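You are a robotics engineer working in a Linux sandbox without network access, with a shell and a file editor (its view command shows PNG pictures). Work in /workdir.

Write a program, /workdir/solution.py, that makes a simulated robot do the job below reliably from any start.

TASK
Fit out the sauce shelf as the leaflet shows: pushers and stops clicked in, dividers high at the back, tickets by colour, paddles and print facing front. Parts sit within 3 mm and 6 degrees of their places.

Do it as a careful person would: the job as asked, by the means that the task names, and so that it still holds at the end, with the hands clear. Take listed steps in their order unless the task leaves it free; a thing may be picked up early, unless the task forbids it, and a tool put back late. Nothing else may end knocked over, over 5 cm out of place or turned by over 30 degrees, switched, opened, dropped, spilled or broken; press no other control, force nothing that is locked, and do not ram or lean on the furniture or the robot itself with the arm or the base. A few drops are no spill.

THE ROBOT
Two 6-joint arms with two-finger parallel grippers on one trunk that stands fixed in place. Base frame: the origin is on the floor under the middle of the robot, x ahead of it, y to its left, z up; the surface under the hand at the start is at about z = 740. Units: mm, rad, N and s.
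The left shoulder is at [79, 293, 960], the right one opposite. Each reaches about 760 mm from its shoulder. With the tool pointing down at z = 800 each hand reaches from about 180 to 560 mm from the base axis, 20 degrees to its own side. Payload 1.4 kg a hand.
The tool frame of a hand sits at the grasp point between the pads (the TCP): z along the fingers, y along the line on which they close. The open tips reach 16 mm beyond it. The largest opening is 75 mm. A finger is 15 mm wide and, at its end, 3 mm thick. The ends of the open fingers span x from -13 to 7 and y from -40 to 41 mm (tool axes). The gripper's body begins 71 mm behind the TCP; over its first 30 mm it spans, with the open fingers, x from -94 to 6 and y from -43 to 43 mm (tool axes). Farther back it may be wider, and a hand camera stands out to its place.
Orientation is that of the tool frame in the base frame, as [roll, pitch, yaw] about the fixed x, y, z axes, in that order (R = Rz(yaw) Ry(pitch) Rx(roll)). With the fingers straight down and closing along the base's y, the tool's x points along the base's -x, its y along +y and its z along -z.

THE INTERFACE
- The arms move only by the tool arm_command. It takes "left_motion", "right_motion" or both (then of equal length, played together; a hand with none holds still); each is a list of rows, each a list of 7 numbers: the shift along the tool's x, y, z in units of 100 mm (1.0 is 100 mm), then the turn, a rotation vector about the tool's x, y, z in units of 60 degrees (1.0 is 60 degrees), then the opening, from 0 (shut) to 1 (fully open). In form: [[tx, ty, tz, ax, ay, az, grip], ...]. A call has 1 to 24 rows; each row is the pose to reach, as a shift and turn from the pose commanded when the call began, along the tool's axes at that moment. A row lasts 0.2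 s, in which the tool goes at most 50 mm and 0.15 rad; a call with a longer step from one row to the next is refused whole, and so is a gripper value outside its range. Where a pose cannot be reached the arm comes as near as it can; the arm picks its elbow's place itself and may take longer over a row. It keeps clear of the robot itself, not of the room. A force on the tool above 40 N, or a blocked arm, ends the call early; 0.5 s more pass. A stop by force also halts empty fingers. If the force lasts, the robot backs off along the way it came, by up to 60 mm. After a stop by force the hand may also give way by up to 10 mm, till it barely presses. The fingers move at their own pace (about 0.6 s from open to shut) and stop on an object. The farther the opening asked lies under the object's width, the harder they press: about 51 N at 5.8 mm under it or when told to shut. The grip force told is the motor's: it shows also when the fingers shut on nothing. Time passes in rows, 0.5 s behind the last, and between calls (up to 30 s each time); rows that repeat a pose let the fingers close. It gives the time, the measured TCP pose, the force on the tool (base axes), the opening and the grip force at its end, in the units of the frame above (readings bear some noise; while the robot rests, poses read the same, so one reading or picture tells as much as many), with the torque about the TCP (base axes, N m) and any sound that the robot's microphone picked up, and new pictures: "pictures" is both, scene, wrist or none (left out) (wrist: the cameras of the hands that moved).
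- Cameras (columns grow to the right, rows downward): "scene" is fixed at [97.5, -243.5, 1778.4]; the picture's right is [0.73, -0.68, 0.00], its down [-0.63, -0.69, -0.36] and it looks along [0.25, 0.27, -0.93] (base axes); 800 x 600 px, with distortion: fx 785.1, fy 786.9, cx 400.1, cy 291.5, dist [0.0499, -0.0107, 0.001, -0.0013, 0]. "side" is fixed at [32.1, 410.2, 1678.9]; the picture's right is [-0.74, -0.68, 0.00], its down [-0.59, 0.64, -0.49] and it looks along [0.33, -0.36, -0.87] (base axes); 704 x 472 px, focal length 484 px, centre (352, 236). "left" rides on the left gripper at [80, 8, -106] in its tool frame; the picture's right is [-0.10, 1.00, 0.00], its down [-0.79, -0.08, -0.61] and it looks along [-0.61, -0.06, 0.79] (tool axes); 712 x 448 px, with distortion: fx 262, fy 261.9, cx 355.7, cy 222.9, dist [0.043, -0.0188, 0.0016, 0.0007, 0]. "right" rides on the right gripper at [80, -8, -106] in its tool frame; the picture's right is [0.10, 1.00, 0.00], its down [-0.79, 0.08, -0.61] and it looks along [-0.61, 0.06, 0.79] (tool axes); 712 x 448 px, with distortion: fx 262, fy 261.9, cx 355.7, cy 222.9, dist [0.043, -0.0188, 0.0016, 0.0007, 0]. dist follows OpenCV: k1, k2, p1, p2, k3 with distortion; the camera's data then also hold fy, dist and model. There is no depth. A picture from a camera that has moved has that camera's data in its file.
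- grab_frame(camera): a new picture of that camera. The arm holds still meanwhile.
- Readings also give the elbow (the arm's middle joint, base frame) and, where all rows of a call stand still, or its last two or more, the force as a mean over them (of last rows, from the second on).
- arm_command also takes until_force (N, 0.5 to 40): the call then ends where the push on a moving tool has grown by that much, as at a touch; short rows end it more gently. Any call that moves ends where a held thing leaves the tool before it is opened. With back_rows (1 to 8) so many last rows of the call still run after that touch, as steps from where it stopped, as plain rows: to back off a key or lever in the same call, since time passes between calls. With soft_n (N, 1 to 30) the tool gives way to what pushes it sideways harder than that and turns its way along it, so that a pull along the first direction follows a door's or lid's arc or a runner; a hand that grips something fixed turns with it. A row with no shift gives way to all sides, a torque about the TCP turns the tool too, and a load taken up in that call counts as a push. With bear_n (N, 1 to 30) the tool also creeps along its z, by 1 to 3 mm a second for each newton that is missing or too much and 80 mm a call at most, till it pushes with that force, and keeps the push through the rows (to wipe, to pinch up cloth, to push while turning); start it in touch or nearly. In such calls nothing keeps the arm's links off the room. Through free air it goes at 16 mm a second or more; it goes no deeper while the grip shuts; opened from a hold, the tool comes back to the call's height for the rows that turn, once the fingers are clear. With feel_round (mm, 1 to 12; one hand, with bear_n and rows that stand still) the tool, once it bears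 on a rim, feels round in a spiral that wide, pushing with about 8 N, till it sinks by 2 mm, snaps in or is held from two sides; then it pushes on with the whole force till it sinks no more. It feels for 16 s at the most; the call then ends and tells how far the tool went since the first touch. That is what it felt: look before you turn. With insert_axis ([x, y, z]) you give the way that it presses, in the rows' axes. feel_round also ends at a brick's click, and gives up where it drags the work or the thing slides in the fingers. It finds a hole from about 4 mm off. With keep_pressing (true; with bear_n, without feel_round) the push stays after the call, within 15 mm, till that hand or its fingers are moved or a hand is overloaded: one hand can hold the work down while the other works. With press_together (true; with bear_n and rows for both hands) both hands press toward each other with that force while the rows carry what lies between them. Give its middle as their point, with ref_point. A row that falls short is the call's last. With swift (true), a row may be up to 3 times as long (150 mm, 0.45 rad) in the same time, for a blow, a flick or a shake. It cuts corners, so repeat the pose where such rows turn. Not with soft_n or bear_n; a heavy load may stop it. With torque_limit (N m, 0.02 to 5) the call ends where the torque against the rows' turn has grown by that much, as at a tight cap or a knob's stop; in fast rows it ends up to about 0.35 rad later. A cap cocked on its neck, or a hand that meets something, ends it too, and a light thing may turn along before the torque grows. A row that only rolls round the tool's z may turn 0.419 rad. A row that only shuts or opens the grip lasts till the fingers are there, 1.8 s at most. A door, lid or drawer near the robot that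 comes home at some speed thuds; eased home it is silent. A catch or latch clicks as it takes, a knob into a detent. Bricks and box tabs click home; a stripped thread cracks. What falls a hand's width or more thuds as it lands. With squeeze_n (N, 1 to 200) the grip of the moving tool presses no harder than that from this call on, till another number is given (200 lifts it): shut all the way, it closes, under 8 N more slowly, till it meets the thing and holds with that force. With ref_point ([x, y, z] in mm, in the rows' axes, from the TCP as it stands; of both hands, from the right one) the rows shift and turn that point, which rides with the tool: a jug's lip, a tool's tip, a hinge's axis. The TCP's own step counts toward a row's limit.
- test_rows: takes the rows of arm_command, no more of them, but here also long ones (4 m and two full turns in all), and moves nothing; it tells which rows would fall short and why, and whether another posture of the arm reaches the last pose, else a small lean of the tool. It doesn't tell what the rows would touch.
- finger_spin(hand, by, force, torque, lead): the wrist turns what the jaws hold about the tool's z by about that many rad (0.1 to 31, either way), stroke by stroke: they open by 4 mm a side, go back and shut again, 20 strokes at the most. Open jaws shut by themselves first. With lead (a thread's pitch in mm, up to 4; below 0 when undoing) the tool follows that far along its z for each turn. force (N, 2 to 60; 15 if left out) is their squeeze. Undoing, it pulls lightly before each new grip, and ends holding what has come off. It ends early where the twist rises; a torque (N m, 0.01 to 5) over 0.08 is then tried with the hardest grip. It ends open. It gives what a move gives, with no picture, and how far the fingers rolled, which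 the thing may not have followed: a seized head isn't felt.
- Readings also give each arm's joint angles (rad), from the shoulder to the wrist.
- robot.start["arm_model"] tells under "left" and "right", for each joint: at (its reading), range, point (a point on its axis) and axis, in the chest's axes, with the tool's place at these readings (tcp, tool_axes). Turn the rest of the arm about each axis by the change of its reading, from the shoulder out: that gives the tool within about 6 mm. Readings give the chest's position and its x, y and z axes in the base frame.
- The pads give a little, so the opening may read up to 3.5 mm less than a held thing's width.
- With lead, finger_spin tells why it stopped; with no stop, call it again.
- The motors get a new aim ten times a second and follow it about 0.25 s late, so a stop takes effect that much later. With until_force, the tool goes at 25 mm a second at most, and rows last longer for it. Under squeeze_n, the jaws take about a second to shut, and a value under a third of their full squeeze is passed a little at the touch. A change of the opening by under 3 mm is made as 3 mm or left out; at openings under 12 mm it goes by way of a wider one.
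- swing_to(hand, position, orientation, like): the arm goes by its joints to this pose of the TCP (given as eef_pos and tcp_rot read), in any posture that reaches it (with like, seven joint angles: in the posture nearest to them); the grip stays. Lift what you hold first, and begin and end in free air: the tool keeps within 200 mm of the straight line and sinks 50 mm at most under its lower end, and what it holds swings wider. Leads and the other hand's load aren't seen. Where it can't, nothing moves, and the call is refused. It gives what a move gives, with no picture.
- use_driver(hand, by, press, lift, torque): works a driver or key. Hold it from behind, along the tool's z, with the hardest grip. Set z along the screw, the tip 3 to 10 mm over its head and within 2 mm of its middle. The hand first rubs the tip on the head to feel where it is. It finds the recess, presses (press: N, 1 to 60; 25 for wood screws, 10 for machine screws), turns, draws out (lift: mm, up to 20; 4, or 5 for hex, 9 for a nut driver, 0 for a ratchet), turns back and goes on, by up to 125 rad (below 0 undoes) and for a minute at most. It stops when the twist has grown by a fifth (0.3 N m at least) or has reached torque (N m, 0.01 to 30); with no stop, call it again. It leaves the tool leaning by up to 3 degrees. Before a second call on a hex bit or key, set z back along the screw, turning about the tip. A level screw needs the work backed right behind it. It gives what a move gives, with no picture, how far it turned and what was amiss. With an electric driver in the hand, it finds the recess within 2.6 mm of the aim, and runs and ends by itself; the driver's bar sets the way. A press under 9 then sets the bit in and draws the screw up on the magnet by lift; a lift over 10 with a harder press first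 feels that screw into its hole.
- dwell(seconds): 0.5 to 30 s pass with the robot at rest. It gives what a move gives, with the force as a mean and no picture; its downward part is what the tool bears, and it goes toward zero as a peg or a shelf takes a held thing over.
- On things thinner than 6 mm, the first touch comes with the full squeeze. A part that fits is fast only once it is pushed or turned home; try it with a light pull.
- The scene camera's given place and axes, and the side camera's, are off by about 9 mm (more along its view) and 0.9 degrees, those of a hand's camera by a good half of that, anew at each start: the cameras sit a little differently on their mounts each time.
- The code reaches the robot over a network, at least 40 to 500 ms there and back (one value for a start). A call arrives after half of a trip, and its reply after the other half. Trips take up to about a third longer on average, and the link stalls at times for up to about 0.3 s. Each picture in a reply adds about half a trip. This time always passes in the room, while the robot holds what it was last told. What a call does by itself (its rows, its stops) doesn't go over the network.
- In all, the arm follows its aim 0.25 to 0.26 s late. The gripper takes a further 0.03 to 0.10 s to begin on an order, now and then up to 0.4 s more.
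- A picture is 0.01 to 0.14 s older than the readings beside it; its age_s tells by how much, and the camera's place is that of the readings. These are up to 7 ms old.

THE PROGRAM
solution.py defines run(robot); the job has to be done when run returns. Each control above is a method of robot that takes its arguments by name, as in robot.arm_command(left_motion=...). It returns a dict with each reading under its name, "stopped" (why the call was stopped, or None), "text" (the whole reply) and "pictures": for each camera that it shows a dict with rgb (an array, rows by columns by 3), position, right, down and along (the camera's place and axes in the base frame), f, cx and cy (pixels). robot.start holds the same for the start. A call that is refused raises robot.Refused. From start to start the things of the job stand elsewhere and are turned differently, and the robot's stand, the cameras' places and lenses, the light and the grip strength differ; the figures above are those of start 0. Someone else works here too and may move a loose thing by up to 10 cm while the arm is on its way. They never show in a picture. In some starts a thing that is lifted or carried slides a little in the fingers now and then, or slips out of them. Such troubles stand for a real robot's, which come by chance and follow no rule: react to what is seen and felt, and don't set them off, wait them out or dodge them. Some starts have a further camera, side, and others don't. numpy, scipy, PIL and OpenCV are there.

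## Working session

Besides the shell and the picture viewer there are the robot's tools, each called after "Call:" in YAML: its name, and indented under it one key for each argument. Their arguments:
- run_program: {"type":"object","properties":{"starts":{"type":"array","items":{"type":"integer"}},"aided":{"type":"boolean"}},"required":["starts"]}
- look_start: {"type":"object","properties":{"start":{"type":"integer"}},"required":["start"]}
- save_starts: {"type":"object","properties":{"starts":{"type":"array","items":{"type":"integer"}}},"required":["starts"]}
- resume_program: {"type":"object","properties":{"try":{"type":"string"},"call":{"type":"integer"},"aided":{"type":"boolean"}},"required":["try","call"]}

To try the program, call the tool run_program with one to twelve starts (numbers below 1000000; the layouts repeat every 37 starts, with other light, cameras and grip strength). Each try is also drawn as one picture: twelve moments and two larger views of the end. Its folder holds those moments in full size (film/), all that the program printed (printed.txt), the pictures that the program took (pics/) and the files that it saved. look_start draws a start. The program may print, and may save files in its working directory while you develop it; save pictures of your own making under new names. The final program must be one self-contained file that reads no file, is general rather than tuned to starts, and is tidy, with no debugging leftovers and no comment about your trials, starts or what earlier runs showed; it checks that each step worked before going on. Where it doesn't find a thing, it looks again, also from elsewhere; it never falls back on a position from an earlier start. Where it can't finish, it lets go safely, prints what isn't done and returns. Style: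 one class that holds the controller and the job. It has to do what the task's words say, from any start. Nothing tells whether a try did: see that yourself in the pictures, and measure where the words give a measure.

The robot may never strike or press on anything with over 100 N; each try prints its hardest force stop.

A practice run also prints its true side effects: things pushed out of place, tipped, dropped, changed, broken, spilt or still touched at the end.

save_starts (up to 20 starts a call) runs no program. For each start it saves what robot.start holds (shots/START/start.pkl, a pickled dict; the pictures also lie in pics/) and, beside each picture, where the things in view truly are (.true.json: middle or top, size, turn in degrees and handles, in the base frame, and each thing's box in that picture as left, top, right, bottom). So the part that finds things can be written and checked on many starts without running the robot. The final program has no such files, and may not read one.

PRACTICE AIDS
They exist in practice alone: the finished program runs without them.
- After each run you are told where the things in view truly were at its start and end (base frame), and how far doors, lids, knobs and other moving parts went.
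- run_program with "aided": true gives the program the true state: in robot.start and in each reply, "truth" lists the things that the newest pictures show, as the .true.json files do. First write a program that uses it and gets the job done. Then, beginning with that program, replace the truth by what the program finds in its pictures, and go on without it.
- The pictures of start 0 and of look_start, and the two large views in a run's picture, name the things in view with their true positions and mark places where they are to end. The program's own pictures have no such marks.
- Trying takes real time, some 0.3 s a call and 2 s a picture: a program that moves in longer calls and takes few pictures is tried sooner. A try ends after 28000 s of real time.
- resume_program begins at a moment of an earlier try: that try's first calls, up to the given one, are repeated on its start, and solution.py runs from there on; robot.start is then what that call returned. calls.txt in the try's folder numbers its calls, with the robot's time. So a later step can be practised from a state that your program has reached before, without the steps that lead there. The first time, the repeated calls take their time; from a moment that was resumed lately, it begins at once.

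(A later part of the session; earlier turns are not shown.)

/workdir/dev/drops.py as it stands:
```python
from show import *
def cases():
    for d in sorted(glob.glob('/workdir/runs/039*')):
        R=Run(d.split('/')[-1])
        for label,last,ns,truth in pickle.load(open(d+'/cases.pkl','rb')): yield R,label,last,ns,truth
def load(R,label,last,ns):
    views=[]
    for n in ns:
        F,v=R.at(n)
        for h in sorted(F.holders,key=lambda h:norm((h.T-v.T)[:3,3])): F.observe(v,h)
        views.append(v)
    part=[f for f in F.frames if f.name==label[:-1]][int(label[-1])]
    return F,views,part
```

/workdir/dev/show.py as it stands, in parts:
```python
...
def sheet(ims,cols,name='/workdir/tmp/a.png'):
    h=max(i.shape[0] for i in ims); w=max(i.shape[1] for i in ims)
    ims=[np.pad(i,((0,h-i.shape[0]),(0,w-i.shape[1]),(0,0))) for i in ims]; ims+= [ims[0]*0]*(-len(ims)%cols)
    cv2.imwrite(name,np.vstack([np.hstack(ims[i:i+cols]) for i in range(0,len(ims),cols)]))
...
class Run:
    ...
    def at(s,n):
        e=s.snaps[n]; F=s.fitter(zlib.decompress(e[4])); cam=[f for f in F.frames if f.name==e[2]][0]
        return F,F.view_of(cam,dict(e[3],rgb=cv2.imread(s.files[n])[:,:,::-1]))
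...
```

```bash
cd /workdir && for s in 7410 7411 7412 7404 7432; do echo == $s; grep "sits ticket\|sit right\|move ticket\|slide" tmp/keep/064_start$s/log.txt | awk '/slide/{if(!p)print $1,"slide";p=1;next}{p=0;print}' | cut -c1-100; done
```

```text
== 7410
[59] slide
[493] move ticket0 right cost 6.94 [-5.92  0.   34.62] [ 0.38  0.   -0.92] to [-106.   88.   10.] [1
[526] sits ticket0 [-0.01 -0.43 -0.49] [ 0.14 -0.44 -0.04]
[526] move ticket1 right cost 7.86 [-6.1  0.  34.1] [ 0.5   0.   -0.87] to [-106.    0.   10.] [1. 0
[576] sits ticket1 [-0.13 -0.07 -0.24] [-0.04 -0.82 -0.12]
[576] move ticket2 right cost 5.88 [-5.92  0.   34.62] [ 0.38  0.   -0.92] to [-106.  -88.   10.] [1
[607] sits ticket2 [ 0.   -0.28 -0.28] [ 0.15 -0.22 -0.08]
[656] sits ticket0 [-0.28 -0.14  0.02] [ 0.03 -0.19  0.07]
[656] sits ticket1 [-0.12 -0.27 -0.18] [ 0.09 -0.44 -0.07]
[656] sits ticket2 [-0.21 -0.12 -0.14] [ 0.16 -0.2  -0.11]
[667] slide
[701] sits ticket0 [-0.16 -0.11 -0.01] [ 0.2  -0.34  0.16]
[701] sits ticket1 [ 1.03 -0.38 -0.06] [0.3  4.55 0.03]
[701] sits ticket2 [-0.17  0.05  0.07] [ 0.22 -0.29 -0.06]
[701] MISHAP a ticket doesn't sit right
[707] sits ticket1 [ 1.03 -0.38 -0.06] [0.3  4.55 0.03]
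[707] move ticket1 right cost 42.45 [-6.21  0.   32.45] [ 0.79  0.   -0.61] to [-106.    0.   10.] [
[725] sits ticket1 [-0.33 -0.31 -0.18] [ 0.   -1.53  0.02]
[734] sits ticket0 [-0.13 -0.26  0.09] [ 0.35 -0.54  0.1 ]
[734] sits ticket1 [-0.54 -0.24 -0.45] [ 0.24 -4.21  0.1 ]
[734] sits ticket2 [-0.09  0.09 -0.32] [ 0.03 -0.25 -0.07]
== 7411
[57] slide
[507] move ticket0 right cost 7.09 [-6.1  0.  34.1] [ 0.5   0.   -0.87] to [-106.   88.   10.] [1. 0
[552] sits ticket0 [ 0.23 -0.32 -0.14] [0.15 0.58 0.07]
[552] move ticket1 right cost 12.24 [-6.21  0.   33.55] [ 0.61  0.   -0.79] to [-60.  48.   0.] [1. 
[588] move ticket1 right cost 6.10 [-5.92  0.   34.62] [ 0.38  0.   -0.92] to [-106.    0.   10.] [1
[622] sits ticket1 [-0.06 -0.24 -0.45] [ 0.12 -0.73 -0.06]
[622] move ticket2 right cost 6.77 [-5.92  0.   34.62] [ 0.38  0.   -0.92] to [-106.  -88.   10.] [1
[660] sits ticket2 [-0.77 -0.11 -0.87] [ 0.08 -3.88 -0.09]
[723] sits ticket0 [ 0.   -0.03 -0.11] [-0.32 -0.26 -0.13]
[723] sits ticket1 [-0.27 -0.05 -0.22] [-0.15 -0.41 -0.08]
[723] sits ticket2 [-0.83  0.11 -0.55] [-0.21 -4.92 -0.14]
[723] MISHAP a ticket doesn't sit right
[729] sits ticket2 [-0.83  0.11 -0.55] [-0.21 -4.92 -0.14]
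[729] move ticket2 right cost 16.76 [-5.92  0.   34.62] [ 0.38  0.   -0.92] to [-106.  -88.   10.] [
[746] sits ticket2 [ 0.13 -0.08 -0.68] [ 0.04  0.18 -0.16]
[755] sits ticket0 [ 0.04 -0.2  -0.04] [ 0.06 -0.24  0.01]
[755] sits ticket1 [-0.21 -0.12 -0.28] [-0.07 -0.46 -0.07]
[755] sits ticket2 [ 0.05  0.19 -0.27] [-0.17 -0.52 -0.3 ]
[764] slide
[799] sits ticket0 [-0.23 -0.1   0.01] [-0.01 -0.63 -0.13]
[799] sits ticket1 [-0.19 -0.12 -0.16] [-0.23 -0.53 -0.14]
[799] sits ticket2 [-0.25  0.52 -0.13] [-0.31 -0.41 -0.24]
== 7412
[56] slide
[573] move ticket0 right cost 7.10 [-6.1  0.  34.1] [ 0.5   0.   -0.87] to [-106.   88.   10.] [1. 0
[608] sits ticket0 [ 0.15 -0.53 -0.32] [0.22 0.29 0.  ]
[608] move ticket1 right cost 7.69 [-6.21  0.   33.55] [ 0.61  0.   -0.79] to [-106.    0.   10.] [1
[646] sits ticket1 [ 0.04 -0.4  -0.6 ] [-0.01 -0.1  -0.03]
[646] move ticket2 right cost 6.15 [-5.92  0.   34.62] [ 0.38  0.   -0.92] to [-106.  -88.   10.] [1
[679] sits ticket2 [-0.02 -0.11 -0.16] [ 0.1  -0.57 -0.1 ]
[752] sits ticket0 [-0.01 -0.29 -0.22] [ 0.34 -0.1   0.07]
[752] sits ticket1 [-0.21 -0.21 -0.34] [ 0.07 -0.15  0.04]
[752] sits ticket2 [ 0.02 -0.06  0.01] [ 0.25 -0.22  0.03]
[765] slide
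[799] sits ticket0 [-0.22 -0.13 -0.4 ] [ 0.05 -0.12  0.07]
[799] sits ticket1 [ 1.08  0.03 -0.21] [-0.02  5.    0.05]
[799] sits ticket2 [-0.21  0.44  0.17] [-0.19 -0.13  0.04]
[799] MISHAP a ticket doesn't sit right
[805] sits ticket1 [ 1.08  0.03 -0.21] [-0.02  5.    0.05]
[805] move ticket1 right cost 29.12 [-6.21  0.   32.45] [ 0.79  0.   -0.61] to [-106.    0.   10.] [
[822] sits ticket1 [ 0.41  0.39 -0.36] [ 0.12  1.43 -0.08]
[831] sits ticket0 [-0.22 -0.17 -0.28] [ 0.14 -0.37 -0.04]
[831] sits ticket1 [ 0.27  0.27 -0.5 ] [-0.21  0.61 -0.01]
[831] sits ticket2 [-0.23  0.38 -0.15] [-0.09 -0.3  -0.02]
== 7404
[79] slide
[655] move ticket0 right cost 6.80 [-5.92  0.   34.62] [ 0.38  0.   -0.92] to [-106.   88.   10.] [1
[691] sits ticket0 [ 0.18 -0.27 -0.94] [ 0.11  0.26 -0.04]
[691] move ticket1 right cost 7.26 [-6.1  0.  34.1] [ 0.5   0.   -0.87] to [-106.    0.   10.] [1. 0
[725] sits ticket1 [ 1.32 -0.31 -0.88] [ 0.07  5.04 -0.06]
[734] sits ticket0 [-0.14 -0.03  0.08] [ 0.11 -0.54 -0.12]
[734] sits ticket1 [ 0.89 -0.15 -0.22] [ 0.03  4.3  -0.11]
[734] move ticket2 right cost 7.60 [-5.92  0.   34.62] [ 0.38  0.   -0.92] to [-106.  -88.   10.] [1
[768] sits ticket2 [ 0.   -0.26 -0.58] [ 0.22 -0.43 -0.07]
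[821] sits ticket0 [-0.12  0.1  -0.03] [-0.19 -0.28 -0.2 ]
[821] sits ticket1 [ 0.9  -0.08 -0.27] [-0.02  4.49 -0.18]
[821] sits ticket2 [-0.01 -0.08 -0.08] [ 0.15 -0.56 -0.25]
[821] MISHAP a ticket doesn't sit right
[827] sits ticket1 [ 0.9  -0.08 -0.27] [-0.02  4.49 -0.18]
[827] move ticket1 right cost 38.09 [-6.24  0.   33.  ] [ 0.71  0.   -0.71] to [-106.    0.   10.] [
[847] sits ticket1 [ 0.98 -0.06 -0.92] [ 0.08  3.76 -0.02]
[856] sits ticket0 [-0.18  0.    0.06] [-0.04 -0.38 -0.05]
[856] sits ticket1 [ 0.24  0.03 -0.44] [-0.15  0.41 -0.17]
[856] sits ticket2 [-0.1  -0.12 -0.24] [ 0.11 -0.28 -0.23]
[867] slide
[890] sits ticket0 [-0.3   0.11 -0.12] [-0.26 -0.23 -0.22]
[890] sits ticket1 [-0.21 -0.04 -0.49] [-0.05 -0.27 -0.1 ]
[890] sits ticket2 [-0.15  0.42 -0.28] [-0.3  -0.34 -0.32]
== 7432
[58] slide
[432] move ticket0 right cost 6.64 [-5.92  0.   34.62] [ 0.38  0.   -0.92] to [-106.   88.   10.] [1
[477] sits ticket0 [ 0.22 -0.3  -0.82] [ 0.34  0.39 -0.04]
[477] move ticket1 right cost 6.39 [-5.92  0.   34.62] [ 0.38  0.   -0.92] to [-106.    0.   10.] [1
[510] sits ticket1 [ 0.41 -0.52 -1.33] [ 0.53  1.16 -0.01]
[510] move ticket2 right cost 6.27 [-5.92  0.   34.62] [ 0.38  0.   -0.92] to [-106.  -88.   10.] [1
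[545] sits ticket2 [-0.1  -0.22 -0.55] [ 0.19 -0.93 -0.1 ]
[600] sits ticket0 [-0.09  0.23 -0.83] [-0.7   1.17 -1.57]
[600] sits ticket1 [-0.07 -0.34 -0.57] [ 0.37 -0.74  0.25]
[600] sits ticket2 [-0.19 -0.06 -0.24] [ 0.24 -0.73  0.14]
[611] slide
[630] sits ticket0 [-0.02  0.14 -0.6 ] [-0.6   1.14 -1.24]
[630] sits ticket1 [ 1.14 -0.47 -0.23] [0.66 4.56 0.23]
[630] sits ticket2 [-0.03  0.02 -0.09] [ 0.04 -0.91 -0.02]
[630] MISHAP a ticket doesn't sit right
[636] sits ticket1 [ 1.14 -0.47 -0.23] [0.66 4.56 0.23]
[636] move ticket1 right cost 63.01 [-6.21  0.   32.45] [ 0.79  0.   -0.61] to [-106.    0.   10.] [
[655] sits ticket1 [ 0.45 -0.   -0.9 ] [-0.08  1.49 -0.02]
[664] sits ticket0 [-0.19 -0.11 -0.1 ] [ 0.02 -0.56 -0.11]
[664] sits ticket1 [-0.96  0.5  -0.83] [-0.53 -4.13  0.18]
[664] sits ticket2 [-0.01  0.04 -0.37] [ 0.11 -0.77 -0.05]
```

```bash
cd /workdir && export OMP_NUM_THREADS=1 && python dev/show.py 064_start7410 full 661 667 688 697; ls runs/064_start7410; ls runs/064_start7410/pics | head -5
```

```text
calls.txt
film
film.png
log.pkl
log.txt
pics
printed.txt
solution.py
000_left.json
000_left.png
000_right.json
000_right.png
000_scene.json
```

View /workdir/tmp/a.png

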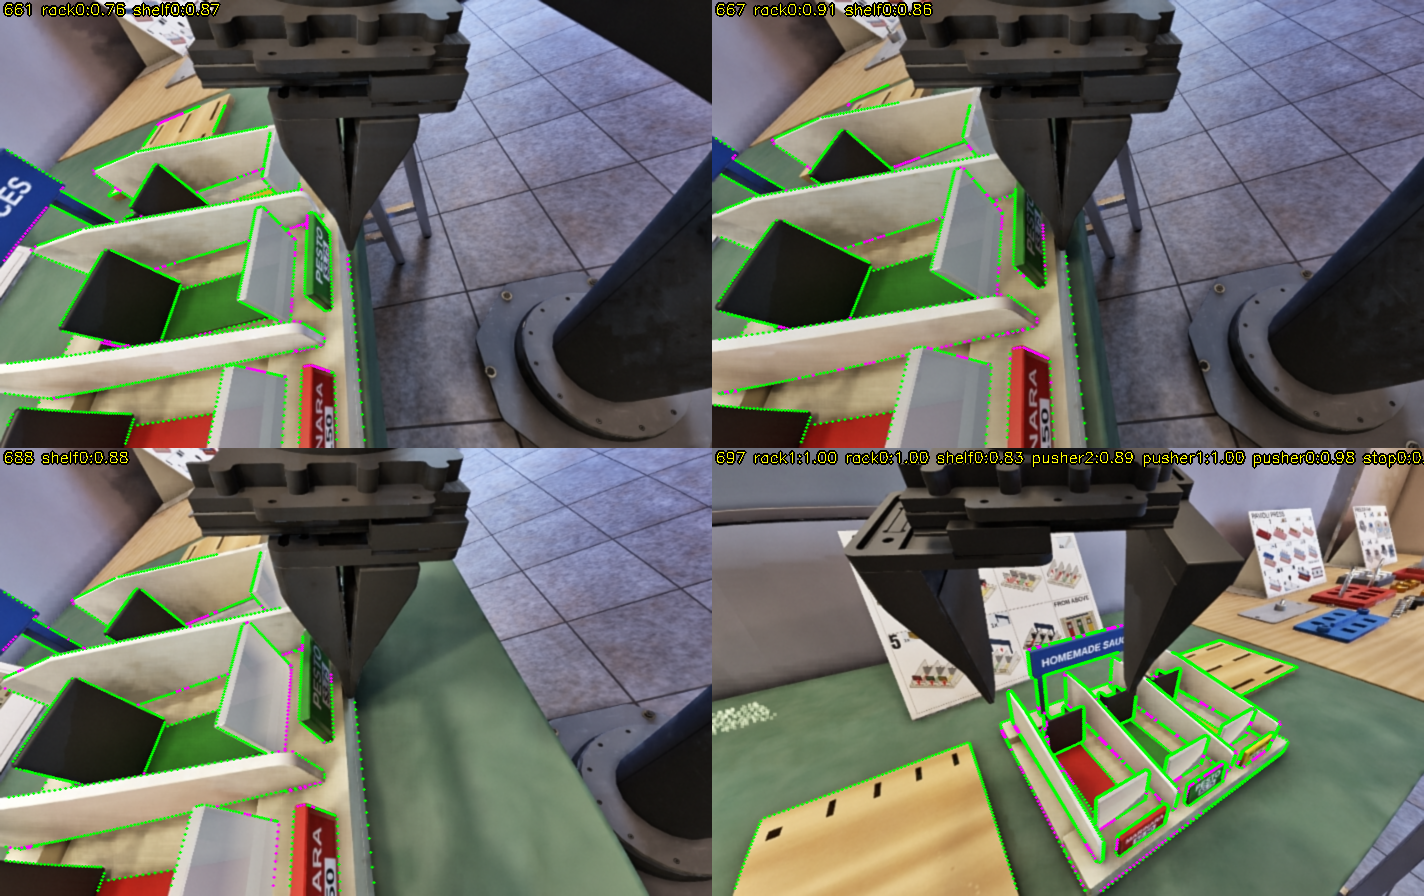

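```bash
cd /workdir && export OMP_NUM_THREADS=1 && grep "^\[66[0-7]\]" tmp/keep/064_start7410/log.txt | cut -c1-200; grep "^\[76[0-5]\]" tmp/keep/064_start7412/log.txt | cut -c1-200; python - <<'E'
import sys; sys.path.insert(0,'dev')
from show import *
ims=[]
for name,ns in (('064_start7410',(661,667,670,691)),('064_start7412',(759,765,768,789)),('064_start7432',(605,611,614,620))):
    R=Run(name)
    for n in ns:
        n=min(R.snaps,key=lambda k:abs(k-n)); F,v=R.at(n)
        im=v.image[::-1,::-1,::-1][150:330,260:400].clip(0,255).astype(np.uint8); im=cv2.resize(im,None,fx=2.2,fy=2.2,interpolation=cv2.INTER_CUBIC); cv2.putText(im,str(n),(3,14),0,.5,(0,255,255),1); ims.append(im)
sheet(ims,4)
E
```

```text
[661]   fit rack0 OK  sh 0.90 n 68 blur 1.5 chi 3 [ 0.95  0.91  0.56  0.12 -0.27  0.06]
[661]   fit shelf0 OK  sh 0.88 n 1265 blur 0.8 chi 10 [-0.74  0.74 -0.18  0.06 -0.1   0.18]
[662] settle [ 1.52 -0.09 -0.56] [ 1.27  2.55 -3.7  -1.68 -1.34 -4.25] [ 3.3  -1.2  -0.3  -1.   -3.1   3.15]
[663] settle [ 0.41 -0.31 -0.2 ] [ 0.01  1.55 -4.08  3.28  1.4  -3.93] [ 3.3  -0.5  -2.13  0.44 -2.52  1.35]
[667]   fit rack0 OK  sh 0.91 n 23 blur 1.4 chi 2 [ 1.23 -0.15  2.02 -0.18 -0.16  0.11]
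[667]   fit shelf0 BAD sh 0.34 n 1004 blur 6.5 chi 20 [-0.97  0.83  0.64  0.31  0.21 -0.08]
[667]   fit shelf0 OK  sh 0.88 n 1020 blur 17.9 chi 5 [-1.71  1.41 -1.75  0.38  0.31 -0.11]
[667] SLID shelf0 [-1.71  1.41 -1.75  0.38  0.31 -0.11] 
[667] slide 2.54 8.26 [ 2.57  1.39 -0.01  0.01  0.   -0.11] [ 1.18 -0.16  2.02]
[760] settle [-0.67  1.94 -0.98] [ 0.8  -2.71  9.24 -4.81 -0.08 -0.6 ] [ 1.64  1.4  -2.01  1.97 -0.58  2.17]
[761] settle [ 0.36 -0.12  0.89] [-0.71 -1.58  0.26  0.37 -0.82 -0.97] [ 1.37  0.69 -1.89  2.14 -0.62  1.85]
[765]   fit shelf0 OK  sh 0.86 n 927 blur 6.9 chi 7 [-1.24  0.4  -1.74  0.15  0.33  0.16]
[765] slide -0.45 8.66 [-0.47 -0.37 -0.01  0.    0.    0.18] [ 1.09 -0.64  0.66]
```

View /workdir/tmp/a.png

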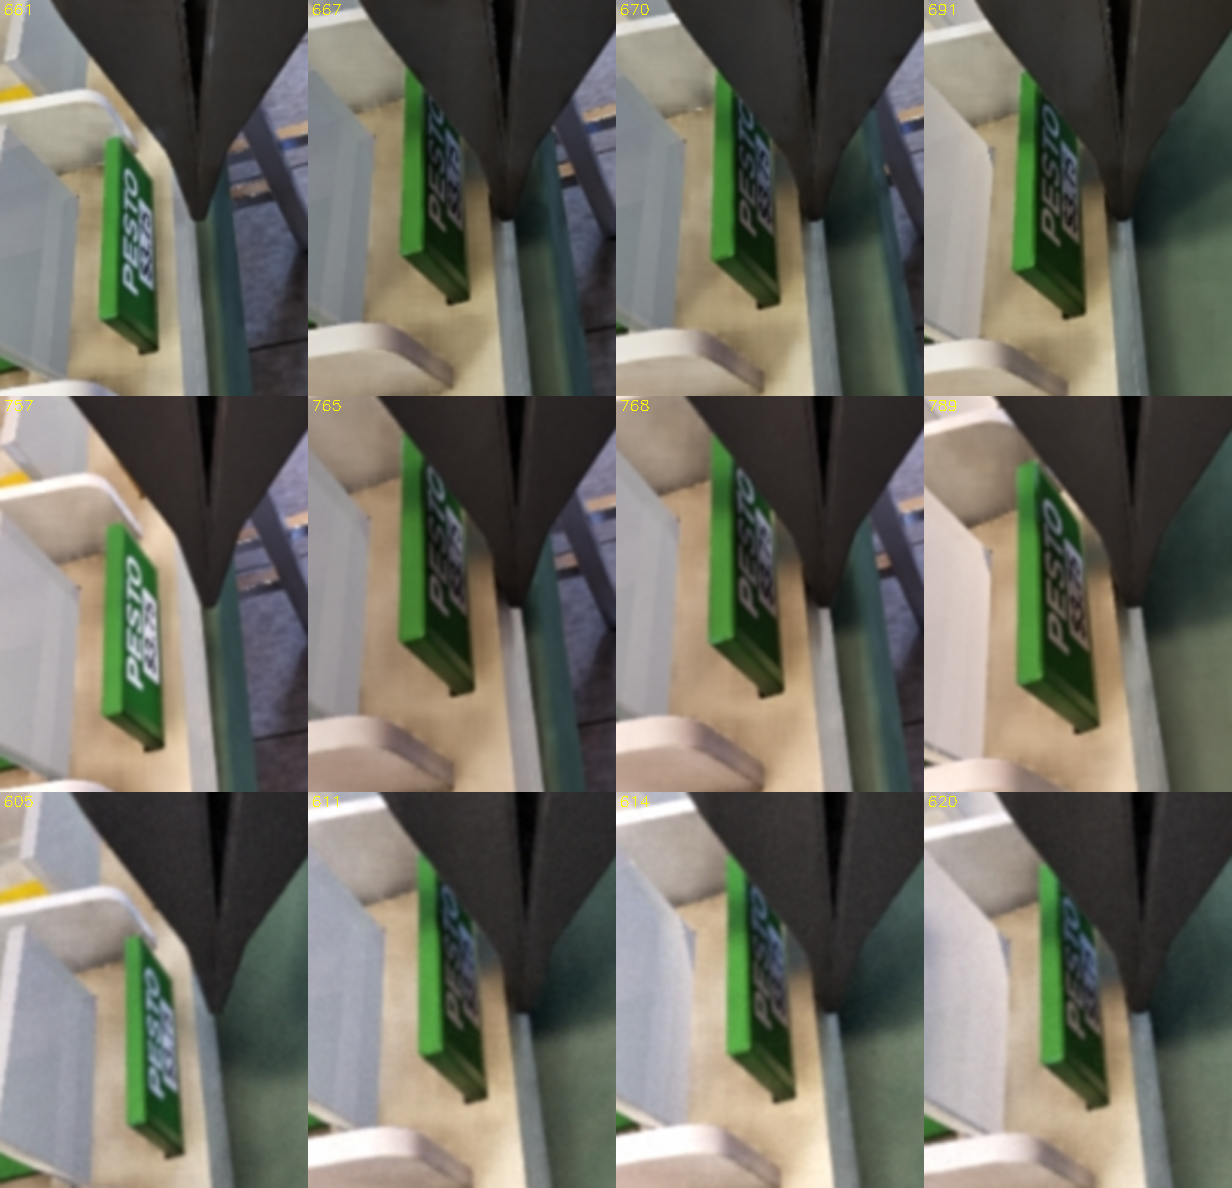

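```bash
cd /workdir && grep -n "\.gap" src/*.py | cut -c1-170; for s in 7421 7432 7426 7406; do echo == $s; grep "MISHAP\|move \|gap\|grasp \|drag" tmp/keep/065_start$s/log.txt | cut -c1-150; done; cat dev/pt.py dev/pd.py dev/pp.py
```

```text
src/c_filter.py:61:        arm.hand = self.new_frame("hand", hand_shape(arm.gap, sense), arm.base, np.eye(4))
src/e_motion.py:14:            rows = [[*T[:3, 3] / 100, *pose_step(T)[3:] / np.radians(60), arm.gap / FULL_GAP] for T in steps]
src/e_motion.py:100:        arm.gap = float(np.clip(gap, 0, FULL_GAP))
src/g_handle.py:32:        arm.gap, arm.grasp = min(grasp.width + GRASP_PLAY, FULL_GAP), grasp
src/g_handle.py:59:        arm.gap, part.doubted = 0., True
src/g_handle.py:83:        arm.gap = 0.
src/g_handle.py:177:        other.gap, spot = FULL_GAP, pose(x, y, yaw=50 * arm.sense) @ tool_pose(-260, 0, TABLE_Z, pitch=35)
src/g_handle.py:254:            self.open_to(arm, max(arm.gap, self.reading[arm.side + "_finger_gap"] + 5))
src/h_job.py:7:        arm.gap, views, way = 0., [], centre - arm.chain.origin[:2]
src/h_job.py:69:            arm.gap = gap
src/h_job.py:102:            heading, arm.gap = np.array((1, 0, 0)), 0.
src/h_job.py:105:            heading, arm.gap = np.array((-1, 0, -.3)), FULL_GAP
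src/h_job.py:210:            arm.gap, spot = FULL_GAP, tool_pose(-85, 150 * arm.sense, 205, -25 * arm.sense, 22)
== 7421
[81] move pusher0 right cost 10.69 [ 0.33  0.   38.12] [ 0.26  0.   -0.97] to [-16.24 -91.33  14.  ] [ 0.87 -0.5   0.  ] False
[92] grasp pusher [-1.22  0.28  0.35 -0.1   0.11 -0.04]
[101] MISHAP dropped on purpose
[122] move pusher1 right cost 10.94 [-23.71   0.    47.45] [ 0.79  0.   -0.61] to [48. 88. 14.] [1. 0. 0.] True
[130] grasp pusher [ 1.69 -1.4   1.46 -0.38 -0.53 -0.09]
[140] MISHAP dropped on purpose
[203] move pusher2 right cost 18.48 [ 6.12 -0.   32.33] [-0.97  0.    0.26] to [ 369.38 -181.61  762.  ] [-0.  0.  1.] False
[212] grasp pusher [ 0.75 -1.    1.4   0.17  0.26  0.02]
[221] MISHAP dropped on purpose
[241] move pusher2 right cost 13.38 [-23.71   0.    47.45] [ 0.79  0.   -0.61] to [48. 88. 14.] [1. 0. 0.] True
[253] grasp pusher [ 0.66 -1.3   1.41  0.09 -0.18 -0.24]
[263] MISHAP dropped on purpose
[301] move pusher2 left cost 18.39 [ 6.58 -0.   32.63] [-0.99  0.    0.13] to [ -3.61 -77.38  36.  ] [0. 0. 1.] False
[313] grasp pusher [ 2.17 -0.94  3.09 -0.17  0.27 -0.01]
[331] move pusher2 left cost 13.24 [ 3.45  0.   40.21] [-0.61  0.   -0.79] to [-18.67   5.76  14.  ] [0.5  0.87 0.  ] False
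[343] grasp pusher [ 2.34  0.16 -0.6   0.22  0.02 -0.19]
[362] move pusher2 left cost 4.83 [ 0.33  0.   38.12] [ 0.26  0.   -0.97] to [48. 88. 14.] [1. 0. 0.] True
[371] grasp pusher [ 0.88  0.24 -0.45 -0.12 -0.38 -0.03]
[393] move pusher1 right cost 19.39 [-22.08   0.    51.37] [ 0.99 -0.   -0.13] to [ 380.   -132.93  759.55] [ 0.    0.18 -0.98] False
[403] grasp pusher [-0.49  0.05 -1.79 -0.14  0.12  0.01]
[404] gap 0.00
[404] MISHAP the hand missed the pusher
[483] MISHAP a pusher is nowhere to be seen
[489] MISHAP there is no pusher that a hand can bring to its place
[567] MISHAP a pusher is nowhere to be seen
[637] MISHAP a pusher is nowhere to be seen
[643] MISHAP there is no pusher that a hand can bring to its place
== 7432
[74] move pusher1 right cost 8.53 [-23.71   0.    48.55] [ 0.61  0.   -0.79] to [48. 88. 14.] [1. 0. 0.] True
[84] grasp pusher [ 1.04  0.11  0.43  0.17 -0.17  0.04]
[93] MISHAP dropped on purpose
[114] move pusher0 right cost 8.69 [-23.71   0.    48.55] [ 0.61  0.   -0.79] to [48. 88. 14.] [1. 0. 0.] True
[123] grasp pusher [ 0.92 -0.55  1.11 -0.   -0.17 -0.06]
[132] MISHAP dropped on purpose
[153] move pusher2 right cost 11.13 [ 0.33  0.   38.12] [ 0.26  0.   -0.97] to [-15.35   0.    14.  ] [1. 0. 0.] False
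[161] grasp pusher [ 1.05 -0.71  1.52  0.02 -0.16 -0.18]
[170] MISHAP dropped on purpose
[191] move pusher1 right cost 12.54 [-23.71   0.    47.45] [ 0.79  0.   -0.61] to [48. 88. 14.] [1. 0. 0.] True
[196] MISHAP the pusher isn't where it was
[211] move pusher2 right cost 15.20 [ 4.    0.   40.24] [-0.71  0.   -0.71] to [-18.67  -5.76  14.  ] [ 0.5  -0.87  0.  ] False
[219] grasp pusher [1.5  1.25 1.58 0.49 0.63 0.29]
[231] MISHAP dropped on purpose
[252] move pusher2 right cost 17.94 [ 6.12  0.   39.67] [-0.97  0.   -0.26] to [ -0.76 -88.    36.  ] [0. 0. 1.] False
[263] grasp pusher [-0.37  0.94 -0.88  0.24 -0.31 -0.13]
[279] move pusher2 right cost 13.23 [ 3.45  0.   40.21] [-0.61  0.   -0.79] to [-18.67  -5.76  14.  ] [ 0.5  -0.87  0.  ] False
[290] grasp pusher [0.06 0.8  1.32 0.12 0.12 0.  ]
[305] move pusher2 left cost 4.82 [ 0.33  0.   38.12] [ 0.26  0.   -0.97] to [48. 88. 14.] [1. 0. 0.] True
[317] grasp pusher [ 0.2  -1.49  0.54 -0.    0.1  -0.06]
[339] move pusher1 right cost 18.92 [-22.5   0.   51. ] [ 1. -0. -0.] to [ 391.04 -270.88  759.55] [ 0.09  0.15 -0.98] False
[351] grasp pusher [ 0.48 -0.78 -0.11 -0.17  0.12 -0.34]
[360] MISHAP dropped on purpose
[382] move pusher0 right cost 20.55 [ 6.12 -0.   32.33] [-0.97  0.    0.26] to [ 390.62 -218.39  762.  ] [ 0. -0.  1.] False
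[392] grasp pusher [ 0.58  0.19  1.25 -0.04  0.01  0.07]
[401] MISHAP dropped on purpose
[485] MISHAP a pusher is nowhere to be seen
[491] move pusher1 right cost 32.67 [-5.   12.   37.24] [-0.   -0.71 -0.71] to [ 340.76 -196.67  740.  ] [0.87 0.5  0.  ] False
[501] grasp pusher [-1.96 -0.12  0.7   0.21 -0.52 -0.01]
[504] gap 40.00
[504] MISHAP the hand missed the pusher
[520] move pusher1 right cost 32.63 [-5.   11.45 37.21] [-0.   -0.61 -0.79] to [-18.67   5.76  14.  ] [0.5  0.87 0.  ] False
[531] grasp pusher [-2.07  0.93 -0.6  -0.09  0.13 -0.03]
[547] move pusher1 right cost 6.75 [-23.42   0.    49.62] [ 0.38  0.   -0.92] to [48.  0. 14.] [1. 0. 0.] True
[557] grasp pusher [ 0.98 -0.97  0.1   0.16 -0.1   0.02]
[609] MISHAP there is no pusher that a hand can bring to its place
== 7426
[80] move pusher0 right cost 7.70 [-23.6   0.   49.1] [ 0.5   0.   -0.87] to [48. 88. 14.] [1. 0. 0.] True
[89] grasp pusher [ 0.17  0.43 -0.55  0.31 -0.2   0.07]
[98] MISHAP dropped on purpose
[119] move pusher2 right cost 8.17 [-23.42   0.    49.62] [ 0.38  0.   -0.92] to [48. 88. 14.] [1. 0. 0.] True
[130] grasp pusher [-0.59  0.29 -0.49  0.15  0.06 -0.1 ]
[139] MISHAP dropped on purpose
[160] move pusher2 right cost 7.49 [-23.6   0.   49.1] [ 0.5   0.   -0.87] to [48. 88. 14.] [1. 0. 0.] True
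[170] grasp pusher [ 0.33  0.62 -0.25  0.02 -0.05  0.03]
[179] MISHAP dropped on purpose
[201] move pusher1 right cost 8.40 [-23.42   0.    49.62] [ 0.38  0.   -0.92] to [48. 88. 14.] [1. 0. 0.] True
[212] grasp pusher [-0.13  1.5  -1.14  0.43  0.1   0.14]
[221] MISHAP dropped on purpose
[296] MISHAP a pusher is nowhere to be seen
[302] move pusher2 right cost 12.37 [ 2.9  0.  40.1] [-0.5   0.   -0.87] to [-18.67  82.24  14.  ] [ 0.5  -0.87  0.  ] False
[314] grasp pusher [-0.71  1.35  1.31  0.21  0.04  0.08]
[332] move pusher2 left cost 4.97 [ 0.33  0.   38.12] [ 0.26  0.   -0.97] to [48. 88. 14.] [1. 0. 0.] True
[344] grasp pusher [-0.55  0.32 -0.34 -0.26  0.03 -0.12]
[371] move pusher0 right cost 25.62 [-5.   12.   37.24] [-0.   -0.71 -0.71] to [ 386.65 -335.    740.  ] [1. 0. 0.] False
[381] grasp pusher [ 0.49 -0.7  -0.38 -0.17 -0.13 -0.17]
[390] MISHAP dropped on purpose
[411] move pusher0 right cost 24.99 [-5.   11.45 37.21] [-0.   -0.61 -0.79] to [-16.24 -84.67  14.  ] [0.87 0.5  0.  ] False
[421] grasp pusher [-2.2  -1.77 -0.81 -0.27 -0.05 -0.16]
[438] move pusher0 right cost 4.85 [ 0.33  0.   38.12] [ 0.26  0.   -0.97] to [48.  0. 14.] [1. 0. 0.] True
[447] grasp pusher [ 1.15  0.1  -0.58  0.02 -0.27 -0.  ]
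[471] MISHAP there is no pusher that a hand can bring to its place
[541] MISHAP a pusher is nowhere to be seen
[547] MISHAP there is no pusher that a hand can bring to its place
[575] move pusher1 left cost 28.45 [-5.   12.   37.24] [-0.   -0.71 -0.71] to [-25.33   5.76  14.  ] [-0.5   0.87  0.  ] False
[582] MISHAP the pusher isn't where it was
== 7406
[81] move pusher0 right cost 10.40 [ 1.  0. 39.] [ 0.  0. -1.] to [ 248.33 -160.76  740.  ] [ 0.5  -0.87  0.  ] False
[91] grasp pusher [-0.11 -0.14 -1.17 -0.32  0.31  0.04]
[100] MISHAP dropped on purpose
[183] MISHAP a pusher is nowhere to be seen
[189] move pusher1 right cost 11.20 [ 1.42  0.   39.37] [-0.13  0.   -0.99] to [ 248.33 -160.76  740.  ] [ 0.5  -0.87  0.  ] False
[198] grasp pusher [ 0.87  0.27 -0.2   0.13 -0.03 -0.03]
[207] MISHAP dropped on purpose
[291] MISHAP a pusher is nowhere to be seen
[297] move pusher2 right cost 11.64 [ 1.42  0.   39.37] [-0.13  0.   -0.99] to [ 248.33 -160.76  740.  ] [ 0.5  -0.87  0.  ] False
[302] MISHAP the pusher isn't where it was
[379] MISHAP a pusher is nowhere to be seen
[385] move pusher0 right cost 11.13 [ 1.  0. 39.] [ 0.  0. -1.] to [ 248.33 -160.76  740.  ] [ 0.5  -0.87  0.  ] False
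[394] grasp pusher [ 1.   -0.59 -0.4  -0.2  -0.12  0.08]
[403] MISHAP dropped on purpose
[424] move pusher0 left cost 14.29 [ 4.    0.   40.24] [-0.71  0.   -0.71] to [-25.33  82.24  14.  ] [-0.5  -0.87  0.  ] False
[434] grasp pusher [-0.35 -1.59 -0.72 -0.03  0.57 -0.  ]
[452] move pusher0 left cost 4.76 [ 0.33  0.   38.12] [ 0.26  0.   -0.97] to [48. 88. 14.] [1. 0. 0.] True
[461] grasp pusher [ 0.79  0.82  0.45  0.22 -0.26 -0.13]
[483] MISHAP there is no pusher that a hand can bring to its place
[563] MISHAP a pusher is nowhere to be seen
[641] MISHAP a pusher is nowhere to be seen
"""pt.py a|b|N.. : search_fallen on dropped pushers"""
from pd import *
arg=sys.argv[1:]; ims=[]
for k,(R,label,last,ns) in enumerate(pcases(*[os.environ['P'].split()] if 'P' in os.environ else ())):
    if not (str(k) in arg or 'ab'[k%2] in arg): continue
    F,views,part=load(R,label,last,ns); part.last=last; part.T=None; F.notes.clear(); t=time.time(); F.random=np.random.default_rng(int(os.environ.get('S',0)))
    F.search_fallen(views,part,carry(last,part.shape.middle)[:2]); tries=[x[2:] for x in F.notes if x[0]=='try'][9:]
    r=max(range(len(tries)),key=lambda i:tries[i][1]/2+tries[i][2]); b=tries[r]; T=b[0] if part.T is None else part.T
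    o=max([x for x in tries if norm(pose_step(inv(b[0])@x[0])[3:])>.3],key=lambda x:x[1]/2+x[2])
    print('%2d rank %d %.2f %.2f  next %.2f %.2f'%(k,r,*b[1:],*o[1:]),carry(T,part.shape.middle).round().astype(int),T[2,:3],'%.0fs'%(time.time()-t),'' if part.T is not None else 'MISS',flush=True)
    pickle.dump(T,open('/workdir/tmp/pt_%d.pkl'%k,'wb'))
    ims+=[overlay(v,[(inv(v.T)@T,F.outline(v,part.shape,inv(v.T)@T,[]),None)],1.6,(190,170),str(k)) for v in views]
sheet(ims,6,'/workdir/tmp/%s.png'%('b' if 'b' in arg else 'a'))
"""dropped pushers of runs 064/065...: cases and loader"""
from drops import *
import re,time
def pcases(pattern=('064_start7426','064_start7404','065_*')):
    out=[]
    for d in [d for p in pattern for d in sorted(glob.glob('/workdir/tmp/keep/'+p))]:
        R=Run(d.split('/')[-1])
        for n in re.findall(r'^\[(\d+)\] MISHAP.*(?:purpose|left the tool)',open(d+'/log.txt').read(),re.M):
            ns=[k for k in R.snaps if k>int(n)][:3]; F=R.fitter(zlib.decompress(R.snaps[ns[0]][4])); p=F.move.part
            if p.name=='pusher' and not F.held(p): out.append((R,p.name+str([f is p for f in F.frames if f.name==p.name].index(True)),p.last,ns))
    return out
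if __name__=='__main__':
    ims=[]
    for k,(R,label,last,ns) in enumerate(pcases()):
        nxt=[m for m in R.marks if m[0]>ns[-1]]
        log=open(R.dir+'/log.txt').read().split('\n')
        ev=[l for l in log if l[:1]=='[' and int(l[1:l.index(']')])>=ns[-1] and re.search('MISHAP|move|dragged',l)][:2]
        print(k,R.dir[-4:],label,ns,' | '.join(e[:48] for e in ev))
        for n in ns:
            F,v=R.at(n); c=carry(last,F.pushers[0].shape.middle); c[2]=770
            ims.append(overlay(v,[(inv(v.T),Record(points=c[None]),None)],1,(200,150),str(k)))
    sheet(ims[:45],9,'/workdir/tmp/a.png'); sheet(ims[45:],9,'/workdir/tmp/b.png')
"""pp.py a|b|N.. : plans for the dropped pushers found by pt.py"""
from pd import *
arg=sys.argv[1:]
for k,(R,label,last,ns) in enumerate(pcases(*[os.environ['P'].split()] if 'P' in os.environ else ())):
    if not (str(k) in arg or 'ab'[k%2] in arg): continue
    F=R.fitter(zlib.decompress(R.snaps[ns[-1]][4])); part=F.pushers[int(label[-1])]
    F.put(part,None,pickle.load(open('/workdir/tmp/pt_%d.pkl'%k,'rb'))); goal=F.undone()[0].goal; s='%2d %s'%(k,part.T[2,:3])
    for planner in (F.plan,F.plan_pick,F.plan_drag):
        t=time.time(); m=planner(part,goal)
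        s+=' | '+('%s %.0f w%d room %.1f z%s'%(m.arm.side,m.cost,m.grasp.width,F.clearance(m.arm,part,part.T,m.grasp,13),(part.T@m.grasp.T)[:3,2]) if m else 'NO')+' %.0fs'%(time.time()-t)
        if m: break
    print(s,flush=True)
```

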